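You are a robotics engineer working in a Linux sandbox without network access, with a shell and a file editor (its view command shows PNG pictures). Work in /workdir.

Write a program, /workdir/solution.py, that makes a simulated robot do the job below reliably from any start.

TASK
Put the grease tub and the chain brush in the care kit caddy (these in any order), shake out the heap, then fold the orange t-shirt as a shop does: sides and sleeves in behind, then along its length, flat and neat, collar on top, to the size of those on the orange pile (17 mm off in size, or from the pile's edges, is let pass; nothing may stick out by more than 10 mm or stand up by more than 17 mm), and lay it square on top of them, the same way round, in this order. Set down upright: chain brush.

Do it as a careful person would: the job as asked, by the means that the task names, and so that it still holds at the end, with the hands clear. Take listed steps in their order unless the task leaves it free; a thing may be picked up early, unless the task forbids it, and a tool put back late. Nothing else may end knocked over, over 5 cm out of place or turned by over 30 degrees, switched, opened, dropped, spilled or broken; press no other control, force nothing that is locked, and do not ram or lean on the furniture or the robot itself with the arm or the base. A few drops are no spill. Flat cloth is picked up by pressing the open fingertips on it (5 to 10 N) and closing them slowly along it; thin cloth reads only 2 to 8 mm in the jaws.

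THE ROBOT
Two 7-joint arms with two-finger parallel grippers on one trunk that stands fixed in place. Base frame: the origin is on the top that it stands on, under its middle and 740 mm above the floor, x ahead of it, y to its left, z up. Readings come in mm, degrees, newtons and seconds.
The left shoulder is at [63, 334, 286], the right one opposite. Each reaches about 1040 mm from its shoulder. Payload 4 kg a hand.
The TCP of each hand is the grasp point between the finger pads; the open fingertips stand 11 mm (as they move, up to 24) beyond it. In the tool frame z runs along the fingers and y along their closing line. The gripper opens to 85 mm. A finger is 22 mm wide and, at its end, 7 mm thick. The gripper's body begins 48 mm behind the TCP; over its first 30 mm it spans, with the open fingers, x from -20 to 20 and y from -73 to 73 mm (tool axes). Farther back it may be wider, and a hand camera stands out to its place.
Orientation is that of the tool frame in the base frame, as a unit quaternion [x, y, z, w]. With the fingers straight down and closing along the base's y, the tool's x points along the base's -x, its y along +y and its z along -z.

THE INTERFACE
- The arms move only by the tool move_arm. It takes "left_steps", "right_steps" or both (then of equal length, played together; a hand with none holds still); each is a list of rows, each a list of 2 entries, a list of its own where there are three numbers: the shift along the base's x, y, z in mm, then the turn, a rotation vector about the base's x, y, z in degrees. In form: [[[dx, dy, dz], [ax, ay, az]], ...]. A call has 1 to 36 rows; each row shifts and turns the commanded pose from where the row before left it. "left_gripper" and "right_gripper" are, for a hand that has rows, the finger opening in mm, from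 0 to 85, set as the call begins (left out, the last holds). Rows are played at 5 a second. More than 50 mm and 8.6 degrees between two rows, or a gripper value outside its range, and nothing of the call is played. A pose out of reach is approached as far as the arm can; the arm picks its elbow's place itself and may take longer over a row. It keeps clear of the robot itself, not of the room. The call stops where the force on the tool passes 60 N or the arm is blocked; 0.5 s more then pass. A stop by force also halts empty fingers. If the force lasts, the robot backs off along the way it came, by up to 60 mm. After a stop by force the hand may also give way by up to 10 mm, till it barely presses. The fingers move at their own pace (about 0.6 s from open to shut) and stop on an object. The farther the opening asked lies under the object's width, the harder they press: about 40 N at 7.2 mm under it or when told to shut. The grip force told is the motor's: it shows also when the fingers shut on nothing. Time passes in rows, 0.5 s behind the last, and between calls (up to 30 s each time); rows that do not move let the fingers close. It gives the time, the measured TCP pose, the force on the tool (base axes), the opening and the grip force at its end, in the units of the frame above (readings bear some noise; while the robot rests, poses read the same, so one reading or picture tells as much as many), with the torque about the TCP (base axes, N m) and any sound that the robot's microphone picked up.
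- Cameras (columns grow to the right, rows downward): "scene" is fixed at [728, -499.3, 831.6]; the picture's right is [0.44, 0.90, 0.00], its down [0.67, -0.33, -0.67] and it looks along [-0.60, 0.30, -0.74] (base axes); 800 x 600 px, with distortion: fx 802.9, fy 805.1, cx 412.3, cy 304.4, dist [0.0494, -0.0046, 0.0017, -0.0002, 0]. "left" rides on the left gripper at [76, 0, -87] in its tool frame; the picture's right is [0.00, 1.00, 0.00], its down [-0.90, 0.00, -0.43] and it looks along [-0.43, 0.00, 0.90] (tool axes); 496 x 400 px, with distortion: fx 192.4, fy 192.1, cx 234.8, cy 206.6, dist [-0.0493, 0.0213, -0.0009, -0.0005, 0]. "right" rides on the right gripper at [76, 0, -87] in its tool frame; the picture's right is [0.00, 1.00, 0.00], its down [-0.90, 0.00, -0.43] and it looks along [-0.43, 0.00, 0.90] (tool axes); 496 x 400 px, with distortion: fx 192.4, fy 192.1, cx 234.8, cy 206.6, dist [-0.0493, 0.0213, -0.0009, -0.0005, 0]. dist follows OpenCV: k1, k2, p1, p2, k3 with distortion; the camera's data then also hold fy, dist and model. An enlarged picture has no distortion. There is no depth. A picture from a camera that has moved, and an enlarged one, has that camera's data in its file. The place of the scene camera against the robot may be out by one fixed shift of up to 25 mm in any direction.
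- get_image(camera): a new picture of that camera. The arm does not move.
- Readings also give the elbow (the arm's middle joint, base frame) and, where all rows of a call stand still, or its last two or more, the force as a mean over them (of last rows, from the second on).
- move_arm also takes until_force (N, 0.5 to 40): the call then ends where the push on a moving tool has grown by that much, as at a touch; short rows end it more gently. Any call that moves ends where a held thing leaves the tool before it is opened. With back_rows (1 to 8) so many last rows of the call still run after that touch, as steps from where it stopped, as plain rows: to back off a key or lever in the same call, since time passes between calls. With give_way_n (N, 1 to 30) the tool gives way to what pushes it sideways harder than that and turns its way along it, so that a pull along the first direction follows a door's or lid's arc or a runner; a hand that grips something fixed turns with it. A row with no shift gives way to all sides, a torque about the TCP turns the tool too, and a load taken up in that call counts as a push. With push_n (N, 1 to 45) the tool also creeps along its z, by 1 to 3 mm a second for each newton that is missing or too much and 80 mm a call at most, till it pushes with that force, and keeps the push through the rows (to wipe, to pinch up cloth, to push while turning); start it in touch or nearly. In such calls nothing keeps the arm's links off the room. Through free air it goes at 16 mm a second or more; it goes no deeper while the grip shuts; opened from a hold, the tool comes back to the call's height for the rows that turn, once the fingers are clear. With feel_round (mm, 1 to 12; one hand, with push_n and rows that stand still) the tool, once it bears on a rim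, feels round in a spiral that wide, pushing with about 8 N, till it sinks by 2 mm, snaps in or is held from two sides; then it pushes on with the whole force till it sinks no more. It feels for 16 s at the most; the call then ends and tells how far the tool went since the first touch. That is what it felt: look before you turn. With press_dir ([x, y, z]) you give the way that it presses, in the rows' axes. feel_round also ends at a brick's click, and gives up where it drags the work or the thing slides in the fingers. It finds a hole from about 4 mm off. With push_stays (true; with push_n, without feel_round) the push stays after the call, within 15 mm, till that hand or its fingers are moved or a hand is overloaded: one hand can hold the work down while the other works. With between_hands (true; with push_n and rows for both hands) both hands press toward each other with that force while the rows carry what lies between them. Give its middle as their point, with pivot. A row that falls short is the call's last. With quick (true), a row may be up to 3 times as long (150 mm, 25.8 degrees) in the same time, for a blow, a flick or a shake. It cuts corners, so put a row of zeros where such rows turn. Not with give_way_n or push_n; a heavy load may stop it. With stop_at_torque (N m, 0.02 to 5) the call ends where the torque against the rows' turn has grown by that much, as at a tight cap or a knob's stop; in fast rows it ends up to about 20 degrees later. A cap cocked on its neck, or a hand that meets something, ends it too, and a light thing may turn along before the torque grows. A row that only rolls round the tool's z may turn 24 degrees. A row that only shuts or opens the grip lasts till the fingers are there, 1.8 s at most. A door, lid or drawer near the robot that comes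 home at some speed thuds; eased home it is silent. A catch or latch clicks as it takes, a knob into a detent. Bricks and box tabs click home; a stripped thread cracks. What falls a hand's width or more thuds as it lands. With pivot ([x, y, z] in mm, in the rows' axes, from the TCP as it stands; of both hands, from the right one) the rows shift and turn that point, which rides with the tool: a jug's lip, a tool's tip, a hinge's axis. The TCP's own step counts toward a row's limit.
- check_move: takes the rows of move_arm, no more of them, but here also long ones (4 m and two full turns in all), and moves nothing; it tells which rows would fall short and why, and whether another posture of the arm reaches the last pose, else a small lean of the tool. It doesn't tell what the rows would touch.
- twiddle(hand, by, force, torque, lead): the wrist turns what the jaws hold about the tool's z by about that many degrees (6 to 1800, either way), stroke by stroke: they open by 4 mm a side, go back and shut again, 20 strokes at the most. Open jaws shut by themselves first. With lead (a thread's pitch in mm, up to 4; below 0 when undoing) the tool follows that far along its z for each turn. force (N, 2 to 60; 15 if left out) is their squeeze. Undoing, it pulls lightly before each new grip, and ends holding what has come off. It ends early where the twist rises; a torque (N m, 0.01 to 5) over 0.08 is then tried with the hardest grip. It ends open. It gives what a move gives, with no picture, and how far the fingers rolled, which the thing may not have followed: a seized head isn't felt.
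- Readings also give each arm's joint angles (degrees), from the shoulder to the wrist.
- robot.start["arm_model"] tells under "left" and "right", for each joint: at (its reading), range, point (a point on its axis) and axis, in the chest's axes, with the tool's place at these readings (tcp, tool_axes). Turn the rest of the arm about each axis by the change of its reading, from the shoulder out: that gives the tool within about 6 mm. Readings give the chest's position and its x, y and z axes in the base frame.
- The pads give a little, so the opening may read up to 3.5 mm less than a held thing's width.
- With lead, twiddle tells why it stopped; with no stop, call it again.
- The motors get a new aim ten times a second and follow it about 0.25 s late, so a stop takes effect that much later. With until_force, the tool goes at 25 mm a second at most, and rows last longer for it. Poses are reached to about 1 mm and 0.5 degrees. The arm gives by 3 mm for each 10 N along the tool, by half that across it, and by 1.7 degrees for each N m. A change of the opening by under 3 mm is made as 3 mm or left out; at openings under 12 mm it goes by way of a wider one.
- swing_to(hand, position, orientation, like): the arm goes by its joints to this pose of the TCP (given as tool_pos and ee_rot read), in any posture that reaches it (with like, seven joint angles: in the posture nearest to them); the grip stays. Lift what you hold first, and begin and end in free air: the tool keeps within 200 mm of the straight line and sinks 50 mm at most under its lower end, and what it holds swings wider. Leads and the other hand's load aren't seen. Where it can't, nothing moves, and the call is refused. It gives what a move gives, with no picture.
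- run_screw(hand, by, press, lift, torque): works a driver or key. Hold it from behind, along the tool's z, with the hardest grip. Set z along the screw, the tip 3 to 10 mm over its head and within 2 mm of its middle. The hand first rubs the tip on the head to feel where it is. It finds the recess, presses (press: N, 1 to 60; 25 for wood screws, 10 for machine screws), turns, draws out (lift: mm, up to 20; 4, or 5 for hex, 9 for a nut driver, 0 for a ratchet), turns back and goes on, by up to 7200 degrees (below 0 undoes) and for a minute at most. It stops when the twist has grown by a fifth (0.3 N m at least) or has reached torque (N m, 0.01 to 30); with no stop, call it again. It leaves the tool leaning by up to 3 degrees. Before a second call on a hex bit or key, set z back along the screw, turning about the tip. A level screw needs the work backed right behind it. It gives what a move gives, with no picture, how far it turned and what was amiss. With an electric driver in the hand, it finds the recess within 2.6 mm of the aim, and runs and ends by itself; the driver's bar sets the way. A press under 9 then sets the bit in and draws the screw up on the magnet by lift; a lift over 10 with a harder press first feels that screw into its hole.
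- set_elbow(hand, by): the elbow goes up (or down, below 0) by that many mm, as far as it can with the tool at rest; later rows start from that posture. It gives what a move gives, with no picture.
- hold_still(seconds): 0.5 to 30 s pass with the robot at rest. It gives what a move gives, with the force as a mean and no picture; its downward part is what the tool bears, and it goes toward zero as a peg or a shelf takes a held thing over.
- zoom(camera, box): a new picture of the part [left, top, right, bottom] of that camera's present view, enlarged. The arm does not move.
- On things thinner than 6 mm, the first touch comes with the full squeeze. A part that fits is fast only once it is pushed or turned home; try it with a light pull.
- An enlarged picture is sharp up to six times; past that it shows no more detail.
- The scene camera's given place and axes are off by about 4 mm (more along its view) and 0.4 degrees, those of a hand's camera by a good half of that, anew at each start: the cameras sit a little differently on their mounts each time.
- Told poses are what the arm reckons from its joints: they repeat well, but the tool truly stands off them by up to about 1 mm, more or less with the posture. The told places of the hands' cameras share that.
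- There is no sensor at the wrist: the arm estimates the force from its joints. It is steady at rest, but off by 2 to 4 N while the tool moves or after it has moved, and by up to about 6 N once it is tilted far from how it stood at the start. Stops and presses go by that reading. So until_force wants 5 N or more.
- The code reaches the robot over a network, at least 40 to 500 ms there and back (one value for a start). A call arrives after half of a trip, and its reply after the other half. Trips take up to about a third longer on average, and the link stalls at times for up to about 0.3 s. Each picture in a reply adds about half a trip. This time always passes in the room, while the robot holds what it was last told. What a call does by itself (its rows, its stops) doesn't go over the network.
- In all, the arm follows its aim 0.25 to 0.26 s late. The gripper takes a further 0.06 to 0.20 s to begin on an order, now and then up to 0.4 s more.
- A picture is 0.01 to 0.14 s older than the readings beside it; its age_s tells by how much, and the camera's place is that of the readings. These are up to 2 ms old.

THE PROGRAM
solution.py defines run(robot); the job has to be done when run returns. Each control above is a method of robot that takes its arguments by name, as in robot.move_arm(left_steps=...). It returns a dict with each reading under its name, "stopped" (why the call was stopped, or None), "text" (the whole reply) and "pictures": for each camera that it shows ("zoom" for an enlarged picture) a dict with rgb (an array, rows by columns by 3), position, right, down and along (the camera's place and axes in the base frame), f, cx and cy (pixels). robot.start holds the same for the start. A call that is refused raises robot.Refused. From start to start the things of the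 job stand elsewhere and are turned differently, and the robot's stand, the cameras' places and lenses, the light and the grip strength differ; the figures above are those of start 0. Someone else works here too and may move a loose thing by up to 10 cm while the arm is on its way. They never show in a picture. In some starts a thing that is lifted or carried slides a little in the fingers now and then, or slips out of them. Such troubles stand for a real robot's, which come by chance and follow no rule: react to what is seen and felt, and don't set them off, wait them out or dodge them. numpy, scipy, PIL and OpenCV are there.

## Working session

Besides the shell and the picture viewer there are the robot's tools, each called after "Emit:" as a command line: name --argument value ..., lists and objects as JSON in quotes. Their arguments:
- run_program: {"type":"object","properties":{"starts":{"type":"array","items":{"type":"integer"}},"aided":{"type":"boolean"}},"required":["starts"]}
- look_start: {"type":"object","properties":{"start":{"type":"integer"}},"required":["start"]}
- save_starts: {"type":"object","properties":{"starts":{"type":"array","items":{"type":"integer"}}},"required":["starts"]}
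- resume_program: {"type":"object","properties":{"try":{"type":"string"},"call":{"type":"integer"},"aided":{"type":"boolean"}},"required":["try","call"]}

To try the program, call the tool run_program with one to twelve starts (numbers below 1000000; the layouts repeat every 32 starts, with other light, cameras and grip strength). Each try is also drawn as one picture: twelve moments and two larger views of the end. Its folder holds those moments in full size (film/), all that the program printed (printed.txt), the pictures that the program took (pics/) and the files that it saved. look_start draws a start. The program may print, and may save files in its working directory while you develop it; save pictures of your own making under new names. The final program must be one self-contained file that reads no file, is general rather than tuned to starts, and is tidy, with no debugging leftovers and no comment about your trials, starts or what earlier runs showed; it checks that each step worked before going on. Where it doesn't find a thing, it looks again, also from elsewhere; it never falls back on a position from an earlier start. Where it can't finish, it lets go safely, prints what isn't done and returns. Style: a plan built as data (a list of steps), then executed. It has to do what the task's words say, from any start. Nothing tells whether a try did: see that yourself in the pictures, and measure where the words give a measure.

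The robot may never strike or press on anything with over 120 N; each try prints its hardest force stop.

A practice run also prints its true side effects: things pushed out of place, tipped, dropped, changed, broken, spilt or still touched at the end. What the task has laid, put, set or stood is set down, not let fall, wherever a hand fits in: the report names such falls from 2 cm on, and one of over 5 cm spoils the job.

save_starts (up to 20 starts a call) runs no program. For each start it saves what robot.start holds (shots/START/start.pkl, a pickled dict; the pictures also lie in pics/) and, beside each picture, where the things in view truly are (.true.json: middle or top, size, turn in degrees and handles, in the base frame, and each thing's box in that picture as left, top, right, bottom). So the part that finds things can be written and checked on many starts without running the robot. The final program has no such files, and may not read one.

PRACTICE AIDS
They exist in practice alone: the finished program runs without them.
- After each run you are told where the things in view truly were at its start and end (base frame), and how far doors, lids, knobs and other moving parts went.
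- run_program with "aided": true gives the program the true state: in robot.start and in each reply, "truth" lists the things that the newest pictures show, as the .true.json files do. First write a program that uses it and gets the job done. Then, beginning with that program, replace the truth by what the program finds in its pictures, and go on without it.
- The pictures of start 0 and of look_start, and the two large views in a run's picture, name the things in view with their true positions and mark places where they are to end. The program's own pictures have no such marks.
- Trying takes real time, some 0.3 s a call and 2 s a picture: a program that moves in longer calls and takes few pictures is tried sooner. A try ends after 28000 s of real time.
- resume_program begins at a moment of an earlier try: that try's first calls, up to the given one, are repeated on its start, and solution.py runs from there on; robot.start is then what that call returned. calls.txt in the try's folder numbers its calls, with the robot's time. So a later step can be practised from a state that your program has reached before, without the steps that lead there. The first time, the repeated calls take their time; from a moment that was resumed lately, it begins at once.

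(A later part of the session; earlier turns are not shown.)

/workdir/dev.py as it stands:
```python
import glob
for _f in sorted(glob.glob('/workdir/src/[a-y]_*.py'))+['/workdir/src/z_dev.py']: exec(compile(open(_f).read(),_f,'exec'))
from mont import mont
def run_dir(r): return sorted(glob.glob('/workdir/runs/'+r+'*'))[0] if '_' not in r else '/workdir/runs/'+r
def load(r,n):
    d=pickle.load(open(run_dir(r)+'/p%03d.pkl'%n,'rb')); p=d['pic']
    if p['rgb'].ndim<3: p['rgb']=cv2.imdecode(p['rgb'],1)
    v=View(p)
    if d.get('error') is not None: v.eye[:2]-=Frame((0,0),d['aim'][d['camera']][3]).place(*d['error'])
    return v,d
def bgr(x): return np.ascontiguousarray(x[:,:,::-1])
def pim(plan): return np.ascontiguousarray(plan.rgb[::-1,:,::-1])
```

Emit:
run_program --starts '[37,49,61,33,51,53,35,46,32,40,50,55]' --aided true

```text
start 37: the program ran to its end; ended at 674 s after 311 calls; force stops 0; side effects: none; picture: runs/062_start37/film.png
truly, at the start (base frame, mm): grease tub middle [275.0, -295.0, 19.0], turned -45.0 degrees; care kit caddy top [304.0, -471.0, 4.0], turned -45.0 degrees; chain brush middle [236.0, -365.0, 18.0], turned -43.0 degrees; orange t-shirt middle [350.0, 29.0, 22.0], its own corners (two of the hem, then the upper outer ends) [[310.0, 68.0, 3.0], [357.0, 27.0, 2.0], [304.0, -24.0, 1.0], [442.0, 111.0, 1.0]], the middle of its top edge [400.0, -1.0, 2.0], 22% lying open; care kit caddy middle [335.0, -440.0, 11.0], turned -45.0 degrees; wash bottle middle [364.0, -206.0, 49.0], turned -45.0 degrees; yellow polishing cloth middle [517.0, -225.0, 16.0], its own corners [[541.0, -240.0, 1.0], [476.0, -301.0, 1.0], [583.0, -285.0, 48.0], [618.0, -147.0, 1.0]], 27% lying open; oil bottle middle [320.0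, -250.0, 44.0], turned -45.0 degrees; bottle cap middle [178.0, -392.0, 10.0], turned -45.0 degrees; bottle cap middle [144.0, -426.0, 10.0], turned -45.0 degrees
truly, at the end (base frame, mm): grease tub middle [356.0, -465.0, 23.0], turned -45.0 degrees; care kit caddy top [304.0, -471.0, 4.0], turned -45.0 degrees; chain brush middle [301.0, -504.0, 22.0], turned -134.0 degrees; orange t-shirt middle [-223.0, 103.0, 74.0], its own corners (two of the hem, then the upper outer ends) [[-186.0, 179.0, 75.0], [-137.0, 133.0, 67.0], [-241.0, 117.0, 69.0], [-178.0, 71.0, 78.0]], the middle of its top edge [-132.0, 181.0, 64.0], 27% lying open; folded orange t-shirt middle [-209.0, 109.0, 52.0], turned -41.0 degrees; folded orange t-shirt middle [-202.0, 120.0, 31.0], turned -40.0 degrees; folded orange t-shirt middle [-208.0, 117.0, 10.0], turned -42.0 degrees; wash bottle middle [364.0, -206.0, 49.0], turned -45.0 degrees; oil bottle middle [320.0, -250.0, 44.0], turned -45.0 degrees
Done: the tub and the brush are in the caddy, and the folded shirt lies on the pile.

start 49: the program ran to its end; ended at 529 s after 300 calls; force stops 0; side effects: none; picture: runs/062_start49/film.png
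truly, at the start (base frame, mm): grease tub middle [356.0, -370.0, 19.0], turned -90.0 degrees; care kit caddy top [375.0, -542.0, 4.0], turned -45.0 degrees; chain brush middle [293.0, -427.0, 18.0], turned -72.0 degrees; orange t-shirt middle [448.0, -73.0, 22.0], its own corners (two of the hem, then the upper outer ends) [[399.0, -47.0, 3.0], [455.0, -72.0, 2.0], [420.0, -137.0, 1.0], [512.0, 33.0, 2.0]], the middle of its top edge [504.0, -87.0, 2.0], 22% lying open; bottle cap middle [214.0, -497.0, 10.0], turned -45.0 degrees; bottle cap middle [248.0, -463.0, 10.0], turned -45.0 degrees; wash bottle middle [435.0, -276.0, 49.0], turned -45.0 degrees; oil bottle middle [391.0, -320.0, 44.0], turned -45.0 degrees; care kit caddy middle [405.0, -511.0, 11.0], turned -45.0 degrees
truly, at the end (base frame, mm): grease tub middle [423.0, -533.0, 23.0], turned -91.0 degrees; care kit caddy top [375.0, -542.0, 4.0], turned -45.0 degrees; chain brush middle [339.0, -541.0, 22.0], turned -73.0 degrees; orange t-shirt middle [-152.0, 147.0, 75.0], its own corners (two of the hem, then the upper outer ends) [[-146.0, 215.0, 72.0], [-104.0, 180.0, 72.0], [-174.0, 174.0, 69.0], [-87.0, 164.0, 80.0]], the middle of its top edge [-71.0, 248.0, 64.0], 28% lying open; folded orange t-shirt middle [-141.0, 157.0, 52.0], turned -23.0 degrees; folded orange t-shirt middle [-133.0, 163.0, 31.0], turned -22.0 degrees; folded orange t-shirt middle [-141.0, 161.0, 10.0], turned -24.0 degrees; wash bottle middle [435.0, -276.0, 49.0], turned -45.0 degrees; oil bottle middle [391.0, -320.0, 44.0], turned -45.0 degrees
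Done: the tub and the brush are in the caddy, and the folded shirt lies on the pile.

start 61: the program ran to its end; ended at 546 s after 272 calls; force stops 0; side effects: none; picture: runs/062_start61/film.png
truly, at the start (base frame, mm): grease tub middle [285.0, -303.0, 19.0], turned -41.0 degrees; care kit caddy top [304.0, -471.0, 4.0], turned -45.0 degrees; chain brush middle [206.0, -336.0, 18.0], turned -121.0 degrees; orange t-shirt middle [354.0, 29.0, 22.0], its own corners (two of the hem, then the upper outer ends) [[303.0, 51.0, 3.0], [361.0, 30.0, 2.0], [329.0, -37.0, 1.0], [411.0, 138.0, 2.0]], the middle of its top edge [411.0, 18.0, 2.0], 22% lying open; care kit caddy middle [335.0, -440.0, 11.0], turned -45.0 degrees; oil bottle middle [320.0, -250.0, 44.0], turned -45.0 degrees; bottle cap middle [178.0, -392.0, 10.0], turned -45.0 degrees; wash bottle middle [364.0, -206.0, 49.0], turned -45.0 degrees; yellow polishing cloth middle [517.0, -225.0, 16.0], its own corners [[541.0, -240.0, 1.0], [476.0, -301.0, 1.0], [583.0, -285.0, 48.0], [618.0, -147.0, 1.0]], 27% lying open; bottle cap middle [144.0, -426.0, 10.0], turned -45.0 degrees
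truly, at the end (base frame, mm): grease tub middle [351.0, -462.0, 23.0], turned -41.0 degrees; care kit caddy top [304.0, -471.0, 4.0], turned -45.0 degrees; chain brush middle [266.0, -471.0, 22.0], turned -121.0 degrees; orange t-shirt middle [-232.0, 136.0, 75.0], its own corners (two of the hem, then the upper outer ends) [[-193.0, 212.0, 67.0], [-158.0, 168.0, 74.0], [-246.0, 168.0, 71.0], [-178.0, 117.0, 82.0]], the middle of its top edge [-123.0, 195.0, 64.0], 28% lying open; folded orange t-shirt middle [-219.0, 143.0, 52.0], turned -57.0 degrees; folded orange t-shirt middle [-205.0, 142.0, 31.0], turned -56.0 degrees; folded orange t-shirt middle [-215.0, 144.0, 10.0], turned -58.0 degrees; wash bottle middle [364.0, -206.0, 49.0], turned -45.0 degrees; oil bottle middle [320.0, -250.0, 44.0], turned -45.0 degrees
Done: the tub and the brush are in the caddy, and the folded shirt lies on the pile.

start 33: the program ran to its end; ended at 600 s after 327 calls; force stops 0; side effects: none; picture: runs/062_start33/film.png
truly, at the start (base frame, mm): grease tub middle [354.0, -359.0, 19.0], turned -55.0 degrees; care kit caddy top [375.0, -542.0, 4.0], turned -45.0 degrees; chain brush middle [296.0, -424.0, 18.0], turned -60.0 degrees; orange t-shirt middle [402.0, -88.0, 22.0], its own corners (two of the hem, then the upper outer ends) [[354.0, -59.0, 3.0], [409.0, -89.0, 2.0], [368.0, -150.0, 1.0], [473.0, 12.0, 2.0]], the middle of its top edge [457.0, -107.0, 2.0], 22% lying open; care kit caddy middle [405.0, -511.0, 11.0], turned -45.0 degrees; oil bottle middle [391.0, -320.0, 44.0], turned -45.0 degrees; wash bottle middle [435.0, -276.0, 49.0], turned -45.0 degrees; bottle cap middle [248.0, -463.0, 10.0], turned -45.0 degrees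; bottle cap middle [214.0, -497.0, 10.0], turned -45.0 degrees; yellow polishing cloth middle [588.0, -296.0, 16.0], its own corners [[612.0, -311.0, 1.0], [546.0, -372.0, 1.0], [654.0, -355.0, 48.0], [689.0, -218.0, 1.0]], 27% lying open
truly, at the end (base frame, mm): grease tub middle [423.0, -531.0, 23.0], turned -55.0 degrees; care kit caddy top [375.0, -542.0, 4.0], turned -45.0 degrees; chain brush middle [339.0, -537.0, 22.0], turned -60.0 degrees; orange t-shirt middle [-207.0, 82.0, 73.0], its own corners (two of the hem, then the upper outer ends) [[-146.0, 127.0, 70.0], [-133.0, 57.0, 74.0], [-231.0, 78.0, 67.0], [-180.0, 73.0, 71.0]], the middle of its top edge [-90.0, 132.0, 64.0], 29% lying open; folded orange t-shirt middle [-187.0, 79.0, 52.0], turned -53.0 degrees; folded orange t-shirt middle [-174.0, 80.0, 31.0], turned -52.0 degrees; folded orange t-shirt middle [-181.0, 79.0, 10.0], turned -55.0 degrees; wash bottle middle [435.0, -276.0, 49.0], turned -45.0 degrees; oil bottle middle [391.0, -320.0, 44.0], turned -45.0 degrees
Could not get the shirt square and flat on the pile: it is off by 16 mm in size and by 24 mm at an edge.
Not done: get the shirt square and flat on the pile.

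start 51: the program ran to its end; ended at 666 s after 327 calls; force stops 0; side effects: none; picture: runs/062_start51/film.png
truly, at the start (base frame, mm): grease tub middle [277.0, -288.0, 19.0], turned -160.0 degrees; care kit caddy top [304.0, -471.0, 4.0], turned -45.0 degrees; chain brush middle [233.0, -348.0, 18.0], turned -53.0 degrees; orange t-shirt middle [389.0, -5.0, 22.0], its own corners (two of the hem, then the upper outer ends) [[333.0, 2.0, 3.0], [395.0, -2.0, 2.0], [384.0, -75.0, 1.0], [411.0, 116.0, 2.0]], the middle of its top edge [446.0, 2.0, 2.0], 22% lying open; wash bottle middle [364.0, -206.0, 49.0], turned -45.0 degrees; yellow polishing cloth middle [517.0, -225.0, 16.0], its own corners [[541.0, -240.0, 1.0], [476.0, -301.0, 1.0], [583.0, -285.0, 48.0], [618.0, -147.0, 1.0]], 27% lying open; oil bottle middle [320.0, -250.0, 44.0], turned -45.0 degrees; care kit caddy middle [335.0, -440.0, 11.0], turned -45.0 degrees; bottle cap middle [178.0, -392.0, 10.0], turned -45.0 degrees; bottle cap middle [144.0, -426.0, 10.0], turned -45.0 degrees
truly, at the end (base frame, mm): grease tub middle [350.0, -461.0, 23.0], turned -160.0 degrees; care kit caddy top [304.0, -471.0, 4.0], turned -45.0 degrees; chain brush middle [266.0, -469.0, 22.0], turned -53.0 degrees; orange t-shirt middle [-184.0, 189.0, 74.0], its own corners (two of the hem, then the upper outer ends) [[-171.0, 269.0, 69.0], [-115.0, 254.0, 75.0], [-210.0, 218.0, 72.0], [-148.0, 198.0, 73.0]], the middle of its top edge [-103.0, 265.0, 65.0], 27% lying open; folded orange t-shirt middle [-185.0, 197.0, 52.0], turned -31.0 degrees; folded orange t-shirt middle [-179.0, 207.0, 31.0], turned -30.0 degrees; folded orange t-shirt middle [-188.0, 206.0, 10.0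], turned -32.0 degrees; wash bottle middle [364.0, -206.0, 49.0], turned -45.0 degrees; oil bottle middle [320.0, -250.0, 44.0], turned -45.0 degrees
Done: the tub and the brush are in the caddy, and the folded shirt lies on the pile.

start 53: the program ran to its end; ended at 487 s after 297 calls; force stops 0; side effects: none; picture: runs/062_start53/film.png
truly, at the start (base frame, mm): grease tub middle [274.0, -288.0, 19.0], turned -48.0 degrees; care kit caddy top [304.0, -471.0, 4.0], turned -45.0 degrees; chain brush middle [219.0, -344.0, 18.0], turned -59.0 degrees; orange t-shirt middle [324.0, -4.0, 22.0], its own corners (two of the hem, then the upper outer ends) [[268.0, -5.0, 3.0], [330.0, -1.0, 2.0], [328.0, -74.0, 1.0], [331.0, 119.0, 1.0]], the middle of its top edge [380.0, 9.0, 2.0], 22% lying open; care kit caddy middle [335.0, -440.0, 11.0], turned -45.0 degrees; wash bottle middle [364.0, -206.0, 49.0], turned -45.0 degrees; yellow polishing cloth middle [517.0, -225.0, 16.0], its own corners [[541.0, -240.0, 1.0], [476.0, -301.0, 1.0], [583.0, -285.0, 48.0], [618.0, -147.0, 1.0]], 27% lying open; oil bottle middle [320.0, -250.0, 44.0], turned -45.0 degrees; bottle cap middle [178.0, -392.0, 10.0], turned -45.0 degrees; bottle cap middle [144.0, -426.0, 10.0], turned -45.0 degrees
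truly, at the end (base frame, mm): grease tub middle [350.0, -460.0, 23.0], turned -49.0 degrees; care kit caddy top [304.0, -471.0, 4.0], turned -45.0 degrees; chain brush middle [267.0, -467.0, 22.0], turned -61.0 degrees; orange t-shirt middle [-246.0, 173.0, 74.0], its own corners (two of the hem, then the upper outer ends) [[-231.0, 260.0, 70.0], [-177.0, 210.0, 71.0], [-264.0, 202.0, 70.0], [-195.0, 162.0, 78.0]], the middle of its top edge [-166.0, 267.0, 64.0], 29% lying open; folded orange t-shirt middle [-230.0, 182.0, 52.0], turned -27.0 degrees; folded orange t-shirt middle [-223.0, 191.0, 31.0], turned -26.0 degrees; folded orange t-shirt middle [-231.0, 189.0, 10.0], turned -29.0 degrees; wash bottle middle [364.0, -206.0, 49.0], turned -45.0 degrees; oil bottle middle [320.0, -250.0, 44.0], turned -45.0 degrees
Could not put the chain brush in the caddy: the load has slipped from the fingers.
Done: the tub and the brush are in the caddy, and the folded shirt lies on the pile.

start 35: the program ran to its end; ended at 507 s after 257 calls; force stops 0; side effects: none; picture: runs/062_start35/film.png
truly, at the start (base frame, mm): grease tub middle [246.0, -273.0, 19.0], turned -40.0 degrees; care kit caddy top [268.0, -436.0, 4.0], turned -45.0 degrees; chain brush middle [191.0, -322.0, 18.0], turned -43.0 degrees; orange t-shirt middle [372.0, 0.0, 22.0], its own corners (two of the hem, then the upper outer ends) [[321.0, 22.0, 3.0], [379.0, 1.0, 2.0], [347.0, -66.0, 1.0], [429.0, 109.0, 2.0]], the middle of its top edge [429.0, -11.0, 2.0], 22% lying open; care kit caddy middle [299.0, -405.0, 11.0], turned -45.0 degrees; wash bottle middle [329.0, -170.0, 49.0], turned -45.0 degrees; yellow polishing cloth middle [482.0, -190.0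, 16.0], its own corners [[506.0, -205.0, 1.0], [440.0, -266.0, 1.0], [548.0, -249.0, 48.0], [583.0, -112.0, 1.0]], 27% lying open; oil bottle middle [285.0, -214.0, 44.0], turned -45.0 degrees; bottle cap middle [142.0, -357.0, 10.0], turned -45.0 degrees
truly, at the end (base frame, mm): grease tub middle [318.0, -430.0, 23.0], turned -40.0 degrees; care kit caddy top [268.0, -436.0, 4.0], turned -45.0 degrees; chain brush middle [235.0, -433.0, 22.0], turned -46.0 degrees; orange t-shirt middle [-225.0, 227.0, 76.0], its own corners (two of the hem, then the upper outer ends) [[-204.0, 298.0, 68.0], [-152.0, 271.0, 69.0], [-231.0, 265.0, 71.0], [-186.0, 250.0, 82.0]], the middle of its top edge [-130.0, 304.0, 64.0], 28% lying open; folded orange t-shirt middle [-212.0, 235.0, 52.0], turned -44.0 degrees; folded orange t-shirt middle [-202.0, 243.0, 31.0], turned -43.0 degrees; folded orange t-shirt middle [-211.0, 239.0, 10.0], turned -46.0 degrees; wash bottle middle [329.0, -170.0, 49.0], turned -45.0 degrees; oil bottle middle [285.0, -214.0, 44.0], turned -45.0 degrees; yellow polishing cloth middle [482.0, -190.0, 16.0], its own corners [[506.0, -205.0, 1.0], [440.0, -266.0, 1.0], [548.0, -249.0, 48.0], [583.0, -112.0, 1.0]], 27% lying open
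Done: the tub and the brush are in the caddy, and the folded shirt lies on the pile.

start 46: the program ran to its end; ended at 504 s after 264 calls; force stops 0; side effects: none; picture: runs/062_start46/film.png
truly, at the start (base frame, mm): grease tub middle [279.0, -288.0, 19.0], turned -41.0 degrees; care kit caddy top [304.0, -471.0, 4.0], turned -45.0 degrees; chain brush middle [218.0, -325.0, 18.0], turned -41.0 degrees; orange t-shirt middle [394.0, -35.0, 22.0], its own corners (two of the hem, then the upper outer ends) [[345.0, -7.0, 3.0], [401.0, -35.0, 2.0], [362.0, -98.0, 1.0], [462.0, 68.0, 2.0]], the middle of its top edge [449.0, -52.0, 2.0], 22% lying open; care kit caddy middle [335.0, -440.0, 11.0], turned -45.0 degrees; oil bottle middle [320.0, -250.0, 44.0], turned -45.0 degrees; wash bottle middle [364.0, -206.0, 49.0], turned -45.0 degrees; bottle cap middle [178.0, -392.0, 10.0], turned -45.0 degrees; yellow polishing cloth middle [517.0, -225.0, 16.0], its own corners [[541.0, -240.0, 1.0], [476.0, -301.0, 1.0], [583.0, -285.0, 48.0], [618.0, -147.0, 1.0]], 27% lying open; bottle cap middle [144.0, -426.0, 10.0], turned -45.0 degrees
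truly, at the end (base frame, mm): grease tub middle [350.0, -464.0, 23.0], turned -41.0 degrees; care kit caddy top [304.0, -471.0, 4.0], turned -45.0 degrees; chain brush middle [270.0, -472.0, 22.0], turned -40.0 degrees; orange t-shirt middle [-217.0, 103.0, 75.0], its own corners (two of the hem, then the upper outer ends) [[-164.0, 176.0, 70.0], [-143.0, 134.0, 73.0], [-238.0, 130.0, 76.0], [-170.0, 89.0, 76.0]], the middle of its top edge [-127.0, 175.0, 64.0], 26% lying open; folded orange t-shirt middle [-199.0, 116.0, 52.0], turned -47.0 degrees; folded orange t-shirt middle [-190.0, 121.0, 31.0], turned -46.0 degrees; folded orange t-shirt middle [-197.0, 119.0, 10.0], turned -49.0 degrees; wash bottle middle [364.0, -206.0, 49.0], turned -45.0 degrees; oil bottle middle [320.0, -250.0, 44.0], turned -45.0 degrees
Done: the tub and the brush are in the caddy, and the folded shirt lies on the pile.

start 32: the program ran to its end; ended at 497 s after 298 calls; force stops 0; side effects: none; picture: runs/062_start32/film.png
truly, at the start (base frame, mm): grease tub middle [244.0, -254.0, 19.0], turned -53.0 degrees; care kit caddy top [268.0, -436.0, 4.0], turned -45.0 degrees; chain brush middle [182.0, -317.0, 18.0], turned -50.0 degrees; orange t-shirt middle [267.0, 55.0, 22.0], its own corners (two of the hem, then the upper outer ends) [[224.0, 89.0, 3.0], [274.0, 54.0, 2.0], [227.0, -3.0, 1.0], [350.0, 146.0, 2.0]], the middle of its top edge [320.0, 30.0, 2.0], 22% lying open; care kit caddy middle [299.0, -405.0, 11.0], turned -45.0 degrees; wash bottle middle [329.0, -170.0, 49.0], turned -45.0 degrees; yellow polishing cloth middle [482.0, -190.0, 16.0], its own corners [[506.0, -205.0, 1.0], [440.0, -266.0, 1.0], [548.0, -249.0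, 48.0], [583.0, -112.0, 1.0]], 27% lying open; oil bottle middle [285.0, -214.0, 44.0], turned -45.0 degrees
truly, at the end (base frame, mm): grease tub middle [320.0, -430.0, 23.0], turned -53.0 degrees; care kit caddy top [268.0, -436.0, 4.0], turned -45.0 degrees; chain brush middle [236.0, -436.0, 22.0], turned -52.0 degrees; orange t-shirt middle [-254.0, 290.0, 75.0], its own corners (two of the hem, then the upper outer ends) [[-205.0, 339.0, 68.0], [-163.0, 298.0, 74.0], [-259.0, 312.0, 67.0], [-205.0, 255.0, 79.0]], the middle of its top edge [-147.0, 341.0, 65.0], 28% lying open; folded orange t-shirt middle [-243.0, 289.0, 52.0], turned -61.0 degrees; folded orange t-shirt middle [-231.0, 289.0, 31.0], turned -60.0 degrees; folded orange t-shirt middle [-241.0, 292.0, 10.0], turned -63.0 degrees; wash bottle middle [329.0, -170.0, 49.0], turned -45.0 degrees; oil bottle middle [285.0, -214.0, 44.0], turned -45.0 degrees; yellow polishing cloth middle [482.0, -190.0, 16.0], its own corners [[506.0, -205.0, 1.0], [440.0, -266.0, 1.0], [548.0, -249.0, 48.0], [583.0, -112.0, 1.0]], 27% lying open
Done: the tub and the brush are in the caddy, and the folded shirt lies on the pile.

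start 40: the program ran to its end; ended at 485 s after 282 calls; force stops 0; side effects: none; picture: runs/062_start40/film.png
truly, at the start (base frame, mm): grease tub middle [302.0, -320.0, 19.0], turned -44.0 degrees; care kit caddy top [339.0, -507.0, 4.0], turned -45.0 degrees; chain brush middle [260.0, -393.0, 18.0], turned -39.0 degrees; orange t-shirt middle [348.0, -29.0, 22.0], its own corners (two of the hem, then the upper outer ends) [[299.0, -3.0, 3.0], [355.0, -28.0, 2.0], [319.0, -93.0, 1.0], [412.0, 76.0, 2.0]], the middle of its top edge [404.0, -44.0, 2.0], 22% lying open; care kit caddy middle [370.0, -476.0, 11.0], turned -45.0 degrees; wash bottle middle [400.0, -241.0, 49.0], turned -45.0 degrees; bottle cap middle [213.0, -428.0, 10.0], turned -45.0 degrees; oil bottle middle [356.0, -285.0, 44.0], turned -45.0 degrees; bottle cap middle [179.0, -462.0, 10.0], turned -45.0 degrees; yellow polishing cloth middle [553.0, -261.0, 16.0], its own corners [[577.0, -275.0, 1.0], [511.0, -337.0, 1.0], [618.0, -320.0, 48.0], [653.0, -183.0, 1.0]], 27% lying open
truly, at the end (base frame, mm): grease tub middle [389.0, -496.0, 23.0], turned -44.0 degrees; care kit caddy top [339.0, -507.0, 4.0], turned -45.0 degrees; chain brush middle [304.0, -501.0, 22.0], turned -39.0 degrees; orange t-shirt middle [-216.0, 114.0, 75.0], its own corners (two of the hem, then the upper outer ends) [[-161.0, 161.0, 76.0], [-147.0, 113.0, 73.0], [-233.0, 152.0, 71.0], [-185.0, 69.0, 76.0]], the middle of its top edge [-95.0, 139.0, 65.0], 28% lying open; folded orange t-shirt middle [-187.0, 123.0, 52.0], turned -70.0 degrees; folded orange t-shirt middle [-180.0, 125.0, 31.0], turned -68.0 degrees; folded orange t-shirt middle [-189.0, 129.0, 10.0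], turned -71.0 degrees; wash bottle middle [400.0, -241.0, 49.0], turned -45.0 degrees; oil bottle middle [356.0, -285.0, 44.0], turned -45.0 degrees
Done: the tub and the brush are in the caddy, and the folded shirt lies on the pile.

start 50: the program ran to its end; ended at 492 s after 265 calls; force stops 0; side effects: none; picture: runs/062_start50/film.png
truly, at the start (base frame, mm): grease tub middle [323.0, -334.0, 19.0], turned -40.0 degrees; care kit caddy top [339.0, -507.0, 4.0], turned -45.0 degrees; chain brush middle [261.0, -370.0, 18.0], turned -47.0 degrees; orange t-shirt middle [352.0, -18.0, 22.0], its own corners (two of the hem, then the upper outer ends) [[296.0, -20.0, 3.0], [358.0, -14.0, 2.0], [358.0, -88.0, 1.0], [355.0, 105.0, 2.0]], the middle of its top edge [408.0, -3.0, 2.0], 22% lying open; care kit caddy middle [370.0, -476.0, 11.0], turned -45.0 degrees; oil bottle middle [356.0, -285.0, 44.0], turned -45.0 degrees; bottle cap middle [213.0, -428.0, 10.0], turned -45.0 degrees; wash bottle middle [400.0, -241.0, 49.0], turned -45.0 degrees; bottle cap middle [179.0, -462.0, 10.0], turned -45.0 degrees; yellow polishing cloth middle [553.0, -261.0, 16.0], its own corners [[577.0, -275.0, 1.0], [511.0, -337.0, 1.0], [618.0, -320.0, 48.0], [653.0, -183.0, 1.0]], 27% lying open
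truly, at the end (base frame, mm): grease tub middle [391.0, -501.0, 23.0], turned -40.0 degrees; care kit caddy top [339.0, -507.0, 4.0], turned -45.0 degrees; chain brush middle [307.0, -506.0, 22.0], turned -48.0 degrees; orange t-shirt middle [-203.0, 143.0, 74.0], its own corners (two of the hem, then the upper outer ends) [[-154.0, 187.0, 70.0], [-138.0, 125.0, 70.0], [-140.0, 139.0, 84.0], [-173.0, 127.0, 81.0]], the middle of its top edge [-86.0, 188.0, 64.0], 29% lying open; folded orange t-shirt middle [-183.0, 147.0, 52.0], turned -69.0 degrees; folded orange t-shirt middle [-176.0, 149.0, 31.0], turned -68.0 degrees; folded orange t-shirt middle [-185.0, 153.0, 10.0], turned -70.0 degrees; wash bottle middle [400.0, -241.0, 49.0], turned -45.0 degrees; oil bottle middle [356.0, -285.0, 44.0], turned -45.0 degrees
Done: the tub and the brush are in the caddy, and the folded shirt lies on the pile.

start 55: the program ran to its end; ended at 679 s after 403 calls; force stops 0; side effects: none; picture: runs/062_start55/film.png
truly, at the start (base frame, mm): grease tub middle [269.0, -286.0, 19.0], turned -53.0 degrees; care kit caddy top [304.0, -471.0, 4.0], turned -45.0 degrees; chain brush middle [217.0, -342.0, 18.0], turned -44.0 degrees; orange t-shirt middle [341.0, 7.0, 22.0], its own corners (two of the hem, then the upper outer ends) [[288.0, 24.0, 3.0], [348.0, 8.0, 2.0], [323.0, -61.0, 1.0], [387.0, 121.0, 2.0]], the middle of its top edge [398.0, 1.0, 2.0], 22% lying open; wash bottle middle [364.0, -206.0, 49.0], turned -45.0 degrees; oil bottle middle [320.0, -250.0, 44.0], turned -45.0 degrees; yellow polishing cloth middle [517.0, -225.0, 16.0], its own corners [[541.0, -240.0, 1.0], [476.0, -301.0, 1.0], [583.0, -285.0, 48.0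], [618.0, -147.0, 1.0]], 27% lying open; care kit caddy middle [335.0, -440.0, 11.0], turned -45.0 degrees; bottle cap middle [178.0, -392.0, 10.0], turned -45.0 degrees
truly, at the end (base frame, mm): grease tub middle [357.0, -456.0, 23.0], turned -54.0 degrees; care kit caddy top [304.0, -471.0, 4.0], turned -45.0 degrees; chain brush middle [296.0, -501.0, 22.0], turned 45.0 degrees; orange t-shirt middle [-239.0, 104.0, 75.0], its own corners (two of the hem, then the upper outer ends) [[-182.0, 161.0, 64.0], [-310.0, 134.0, 57.0], [-230.0, 124.0, 75.0], [-222.0, 73.0, 68.0]], the middle of its top edge [-135.0, 185.0, 64.0], 28% lying open; folded orange t-shirt middle [-211.0, 104.0, 52.0], turned -45.0 degrees; folded orange t-shirt middle [-201.0, 112.0, 31.0], turned -44.0 degrees; folded orange t-shirt middle [-210.0, 109.0, 10.0], turned -47.0 degrees; wash bottle middle [364.0, -206.0, 49.0], turned -45.0 degrees; oil bottle middle [320.0, -250.0, 44.0], turned -45.0 degrees
Done: the tub and the brush are in the caddy, and the folded shirt lies on the pile.
```

```bash
cd /workdir; python3 fin.py 062; for s in 37 49 61 33 51 53 35 46 32 40 50 55; do echo "--$s"; grep -hE "TROUBLE|variant|pinch missed|brush below|righting|shoulders|layers|^square|^edges" runs/062_start$s/log.txt | grep -v "^==" | cut -c1-130 | tr '\n' '|'; echo; done
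```

```text
 32  L 232 7.2 6.7 y  -99(-101)..119 len 220 top 41 -> x  -90.. 98 ( -91..105) y -101(-103)..120 len 223 top 32 med 20 neck  -1,109 hem  57  74
 33  L 242 8.1 7.5 y  -97(-103)..127 len 230 top 56 -> x  -83..113 ( -94..125) y -117(-128)..122 len 250 top 31 med 23 neck -16,109 hem  61  29
 35  L 239 6.8 7.6 y -110(-116)..105 len 221 top 53 -> x  -82.. 93 ( -92.. 97) y -109(-116)..113 len 229 top 37 med 21 neck -11,106 hem  50  67
 37  L 235 7.1 8.3 y  -94( -98)..121 len 219 top 43 -> x  -85..102 ( -88..107) y -103(-112)..112 len 224 top 30 med 17 neck -10,104 hem  67  65
 40  L 241 5.9 8.6 y -120(-125).. 98 len 223 top 52 -> x  -88.. 96 ( -92..100) y -126(-128)..104 len 232 top 31 med 24 neck -16, 91 hem  37  34
 46  L 236 8.4 7.6 y -112(-113)..111 len 224 top 43 -> x  -86.. 91 ( -89.. 97) y -118(-121)..108 len 229 top 32 med 18 neck  -5, 92 hem  66  53
 49  L 237 6.8 7.7 y  -91(-107)..116 len 223 top 50 -> x  -82.. 92 ( -92..104) y -113(-122)..122 len 244 top 34 med 18 neck -28,111 hem  51  35
 50  L 238 8.3 6.4 y -109(-113)..117 len 230 top 45 -> x  -90..102 ( -96..105) y -113(-115)..115 len 230 top 32 med 21 neck   3,105 hem  41  34
 51  L 236 5.9 7.3 y -100(-102)..102 len 204 top 40 -> x  -95.. 94 ( -98.. 97) y  -98(-104)..115 len 219 top 32 med 24 neck -35,100 hem  68  84
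 53  L 238 8.0 7.6 y  -97(-102)..119 len 221 top 40 -> x  -84.. 97 ( -88..113) y -120(-123)..119 len 242 top 30 med 18 neck -18,104 hem  69  49
 55  L 242 7.6 6.5 y -101(-106)..113 len 219 top 59 -> x  -84..100 ( -88..109) y -113(-117)..118 len 235 top 33 med 27 neck   3,111 hem  60 -48
 61  L 235 6.8 8.4 y -109(-110)..116 len 226 top 46 -> x  -87.. 88 ( -94.. 93) y -110(-113)..118 len 231 top 34 med 21 neck  -8,108 hem  59  64
--37
variant 5|brush below -13.1 [-0.7  7.3] True|brush below 2.6 [-0.3 -1.4] True|righting cost [ 4.  5. 15.] [ 569. -148.   14.  -90.    0.   45.]|brush below -13.3 [-1.   7.5] True|shoulders [[92.0, -80.0], [94.0, -96.0]] top -0.0 edge -13.0 L 235.0 inner -85.0|layers 8.0 8.8|layers 7.1 8.3|layers 7.1 8.3|edges [[-87.0, -195.0], [100.0, 21.0]] high 39.0|edges [[-87.0, -198.0], [101.0, 21.0]] high 25.0|edges [[-87.0, -195.0], [101.0, 13.0]] high 24.0|square -87 121 23 -11|edges [[-88.0, -217.0], [100.0, 2.0]] high 27.0|
--49
variant 3|brush below -10.6 [0.2 5.9] True|brush below -9.2 [0.3 5.2] True|shoulders [[89.0, -88.0], [90.0, -90.0]] top 0.0 edge -6.0 L 237.0 inner -88.0|layers again 8.3 8.3|layers 7.7 8.3|layers 6.8 7.7|layers 6.8 7.7|edges [[-70.0, -209.0], [100.0, 10.0]] high 42.0|edges [[-77.0, -220.0], [100.0, 5.0]] high 27.0|edges [[-76.0, -219.0], [99.0, 30.0]] high 27.0|square -111 138 13 -13|edges [[-78.0, -224.0], [98.0, 20.0]] high 29.0|square -116 128 6 -6|edges [[-82.0, -228.0], [95.0, 14.0]] high 27.0|
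--61
variant 2|brush below -11.7 [5.5 6.5] True|brush below -8.5 [-0.8  4.8] False|shoulders [[93.0, -86.0], [93.0, -97.0]] top -0.0 edge -1.0 L 235.0 inner -85.0|layers 7.3 8.9|layers 6.8 8.4|layers 6.8 8.4|edges [[-87.0, -217.0], [90.0, 9.0]] high 49.0|edges [[-90.0, -220.0], [89.0, 9.0]] high 30.0|edges [[-90.0, -219.0], [89.0, 11.0]] high 30.0|
--33
variant 3|brush below -13.8 [-0.5  7.7] True|brush below -13.6 [0.2 7.7] True|shoulders [[92.0, -88.0], [93.0, -95.0]] top 0.0 edge -17.0 L 242.0 inner -95.0|layers again 8.8 8.5|layers 8.5 8.1|layers 8.1 8.1|layers 8.1 7.5|edges [[-81.0, -206.0], [121.0, 20.0]] high 56.0|edges [[-81.0, -215.0], [123.0, 16.0]] high 50.0|edges [[-81.0, -214.0], [120.0, 27.0]] high 42.0|square -106 135 14 -14|edges [[-82.0, -224.0], [119.0, 16.0]] high 45.0|square -116 124 4 -4|edges [[-83.0, -227.0], [117.0, 14.0]] high 45.0|edges [[-83.0, -231.0], [118.0, 14.0]] high 39.0|TROUBLE Trouble('it is off by 16 mm in size and by 24 mm at an edge') |
--51
variant 2|brush below -12.6 [-1.  7.] True|brush below -12.2 [-1.3  6.9] True|pinch missed ['right']|shoulders [[101.0, -101.0], [101.0, -101.0]] top 0.0 edge -5.0 L 236.0 inner -87.0|layers 6.3 7.3|layers 5.9 7.3|layers 5.9 7.3|edges [[-92.0, -209.0], [94.0, -7.0]] high 38.0|edges [[-93.0, -214.0], [94.0, -7.0]] high 36.0|edges [[-93.0, -213.0], [95.0, -1.0]] high 36.0|square -105 107 6 4|edges [[-92.0, -214.0], [94.0, -4.0]] high 37.0|square -106 104 4 6|edges [[-96.0, -205.0], [92.0, 9.0]] high 36.0|edges [[-96.0, -206.0], [93.0, 12.0]] high 32.0|
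--53
variant 3|brush below -14.9 [-0.6  8.3] True|TROUBLE Slip('the load has slipped from the fingers') |brush below -15.5 [-0.6  8.6] True|brush below -13.9 [-0.6  7.8] True|shoulders [[95.0, -88.0], [95.0, -96.0]] top -0.0 edge -8.0 L 238.0 inner -89.0|layers again 8.0 8.0|layers 8.4 7.6|layers 8.0 7.6|layers 8.0 7.6|edges [[-72.0, -208.0], [105.0, 13.0]] high 49.0|edges [[-78.0, -209.0], [104.0, 12.0]] high 29.0|edges [[-77.0, -208.0], [104.0, 39.0]] high 27.0|square -100 147 24 -24|edges [[-84.0, -227.0], [96.0, 12.0]] high 26.0|
--35
variant 2|brush below -10.1 [0.8 5.6] True|brush below -10.6 [0. 6.] True|shoulders [[89.0, -85.0], [91.0, -94.0]] top -0.0 edge -5.0 L 239.0 inner -92.0|layers 7.6 7.9|layers 6.8 7.6|layers 6.8 7.6|edges [[-86.0, -217.0], [92.0, 2.0]] high 41.0|edges [[-85.0, -217.0], [93.0, 2.0]] high 35.0|edges [[-86.0, -217.0], [93.0, 9.0]] high 35.0|
--46
variant 2|brush below -11.1 [-0.6  6.1] True|brush below -10.9 [-0.2  6.1] True|shoulders [[88.0, -88.0], [90.0, -89.0]] top 0.0 edge -8.0 L 236.0 inner -87.0|layers 8.7 8.0|layers 8.4 8.0|layers 8.4 7.6|edges [[-82.0, -216.0], [88.0, 9.0]] high 38.0|edges [[-86.0, -216.0], [88.0, 9.0]] high 26.0|edges [[-85.0, -217.0], [88.0, 15.0]] high 26.0|square -109 123 7 -7|edges [[-86.0, -223.0], [92.0, 7.0]] high 27.0|
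--32
variant 0|brush below -12.1 [0.6 6.7] True|brush below -12.3 [0.1 7. ] True|shoulders [[92.0, -90.0], [97.0, -99.0]] top -0.0 edge -13.0 L 232.0 inner -81.0|layers again 8.1 7.5|layers 8.1 7.2|layers 7.2 6.7|layers 7.2 6.7|edges [[-89.0, -209.0], [98.0, 10.0]] high 39.0|edges [[-89.0, -211.0], [99.0, 5.0]] high 29.0|edges [[-90.0, -210.0], [98.0, 11.0]] high 28.0|
--40
variant 0|brush below -21.7 [-0.2 12.2] True|brush below -20.6 [-0.3 11.6] True|shoulders [[86.0, -84.0], [91.0, -93.0]] top 0.0 edge 2.0 L 241.0 inner -95.0|layers again 7.0 8.6|layers 6.2 8.6|layers 5.9 8.6|layers 5.9 8.6|edges [[-88.0, -223.0], [96.0, -4.0]] high 49.0|edges [[-88.0, -229.0], [96.0, -6.0]] high 32.0|edges [[-88.0, -229.0], [96.0, 2.0]] high 33.0|edges [[-88.0, -229.0], [97.0, 2.0]] high 32.0|
--50
variant 3|brush below -17.8 [-0.6  9.8] True|brush below -16.7 [0.1 9.5] True|pinch missed ['left']|shoulders [[98.0, -92.0], [97.0, -100.0]] top -0.0 edge -0.0 L 238.0 inner -89.0|layers again 9.0 6.7|layers 9.0 6.7|layers 8.3 6.7|layers 8.3 6.4|edges [[-88.0, -220.0], [102.0, 9.0]] high 41.0|edges [[-90.0, -222.0], [101.0, 5.0]] high 29.0|edges [[-91.0, -222.0], [101.0, 6.0]] high 29.0|
--55
variant 4|brush below -13.4 [0.  7.5] True|brush below 2.7 [ 0.  -1.5] True|righting cost [ 5.  8. 13.] [ 564. -148.   14.  -90.    0.   45.]|brush below -12.6 [0. 7.] True|pinch missed ['left']|shoulders [[95.0, -92.0], [95.0, -97.0]] top -0.0 edge -14.0 L 242.0 inner -96.0|layers 8.7 6.5|layers 7.6 6.5|layers 7.6 6.5|edges [[-82.0, -211.0], [102.0, 8.0]] high 60.0|edges [[-84.0, -212.0], [103.0, 1.0]] high 39.0|edges [[-84.0, -212.0], [103.0, 25.0]] high 38.0|square -104 133 14 -14|edges [[-80.0, -220.0], [101.0, 19.0]] high 41.0|square -112 127 8 -8|edges [[-81.0, -223.0], [98.0, 8.0]] high 42.0|edges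 [[-82.0, -222.0], [101.0, 9.0]] high 40.0|edges [[-82.0, -222.0], [101.0, 10.0]] high 39.0|edges [[-82.0, -223.0], [102.0, 11.0]] high 37.0|
```

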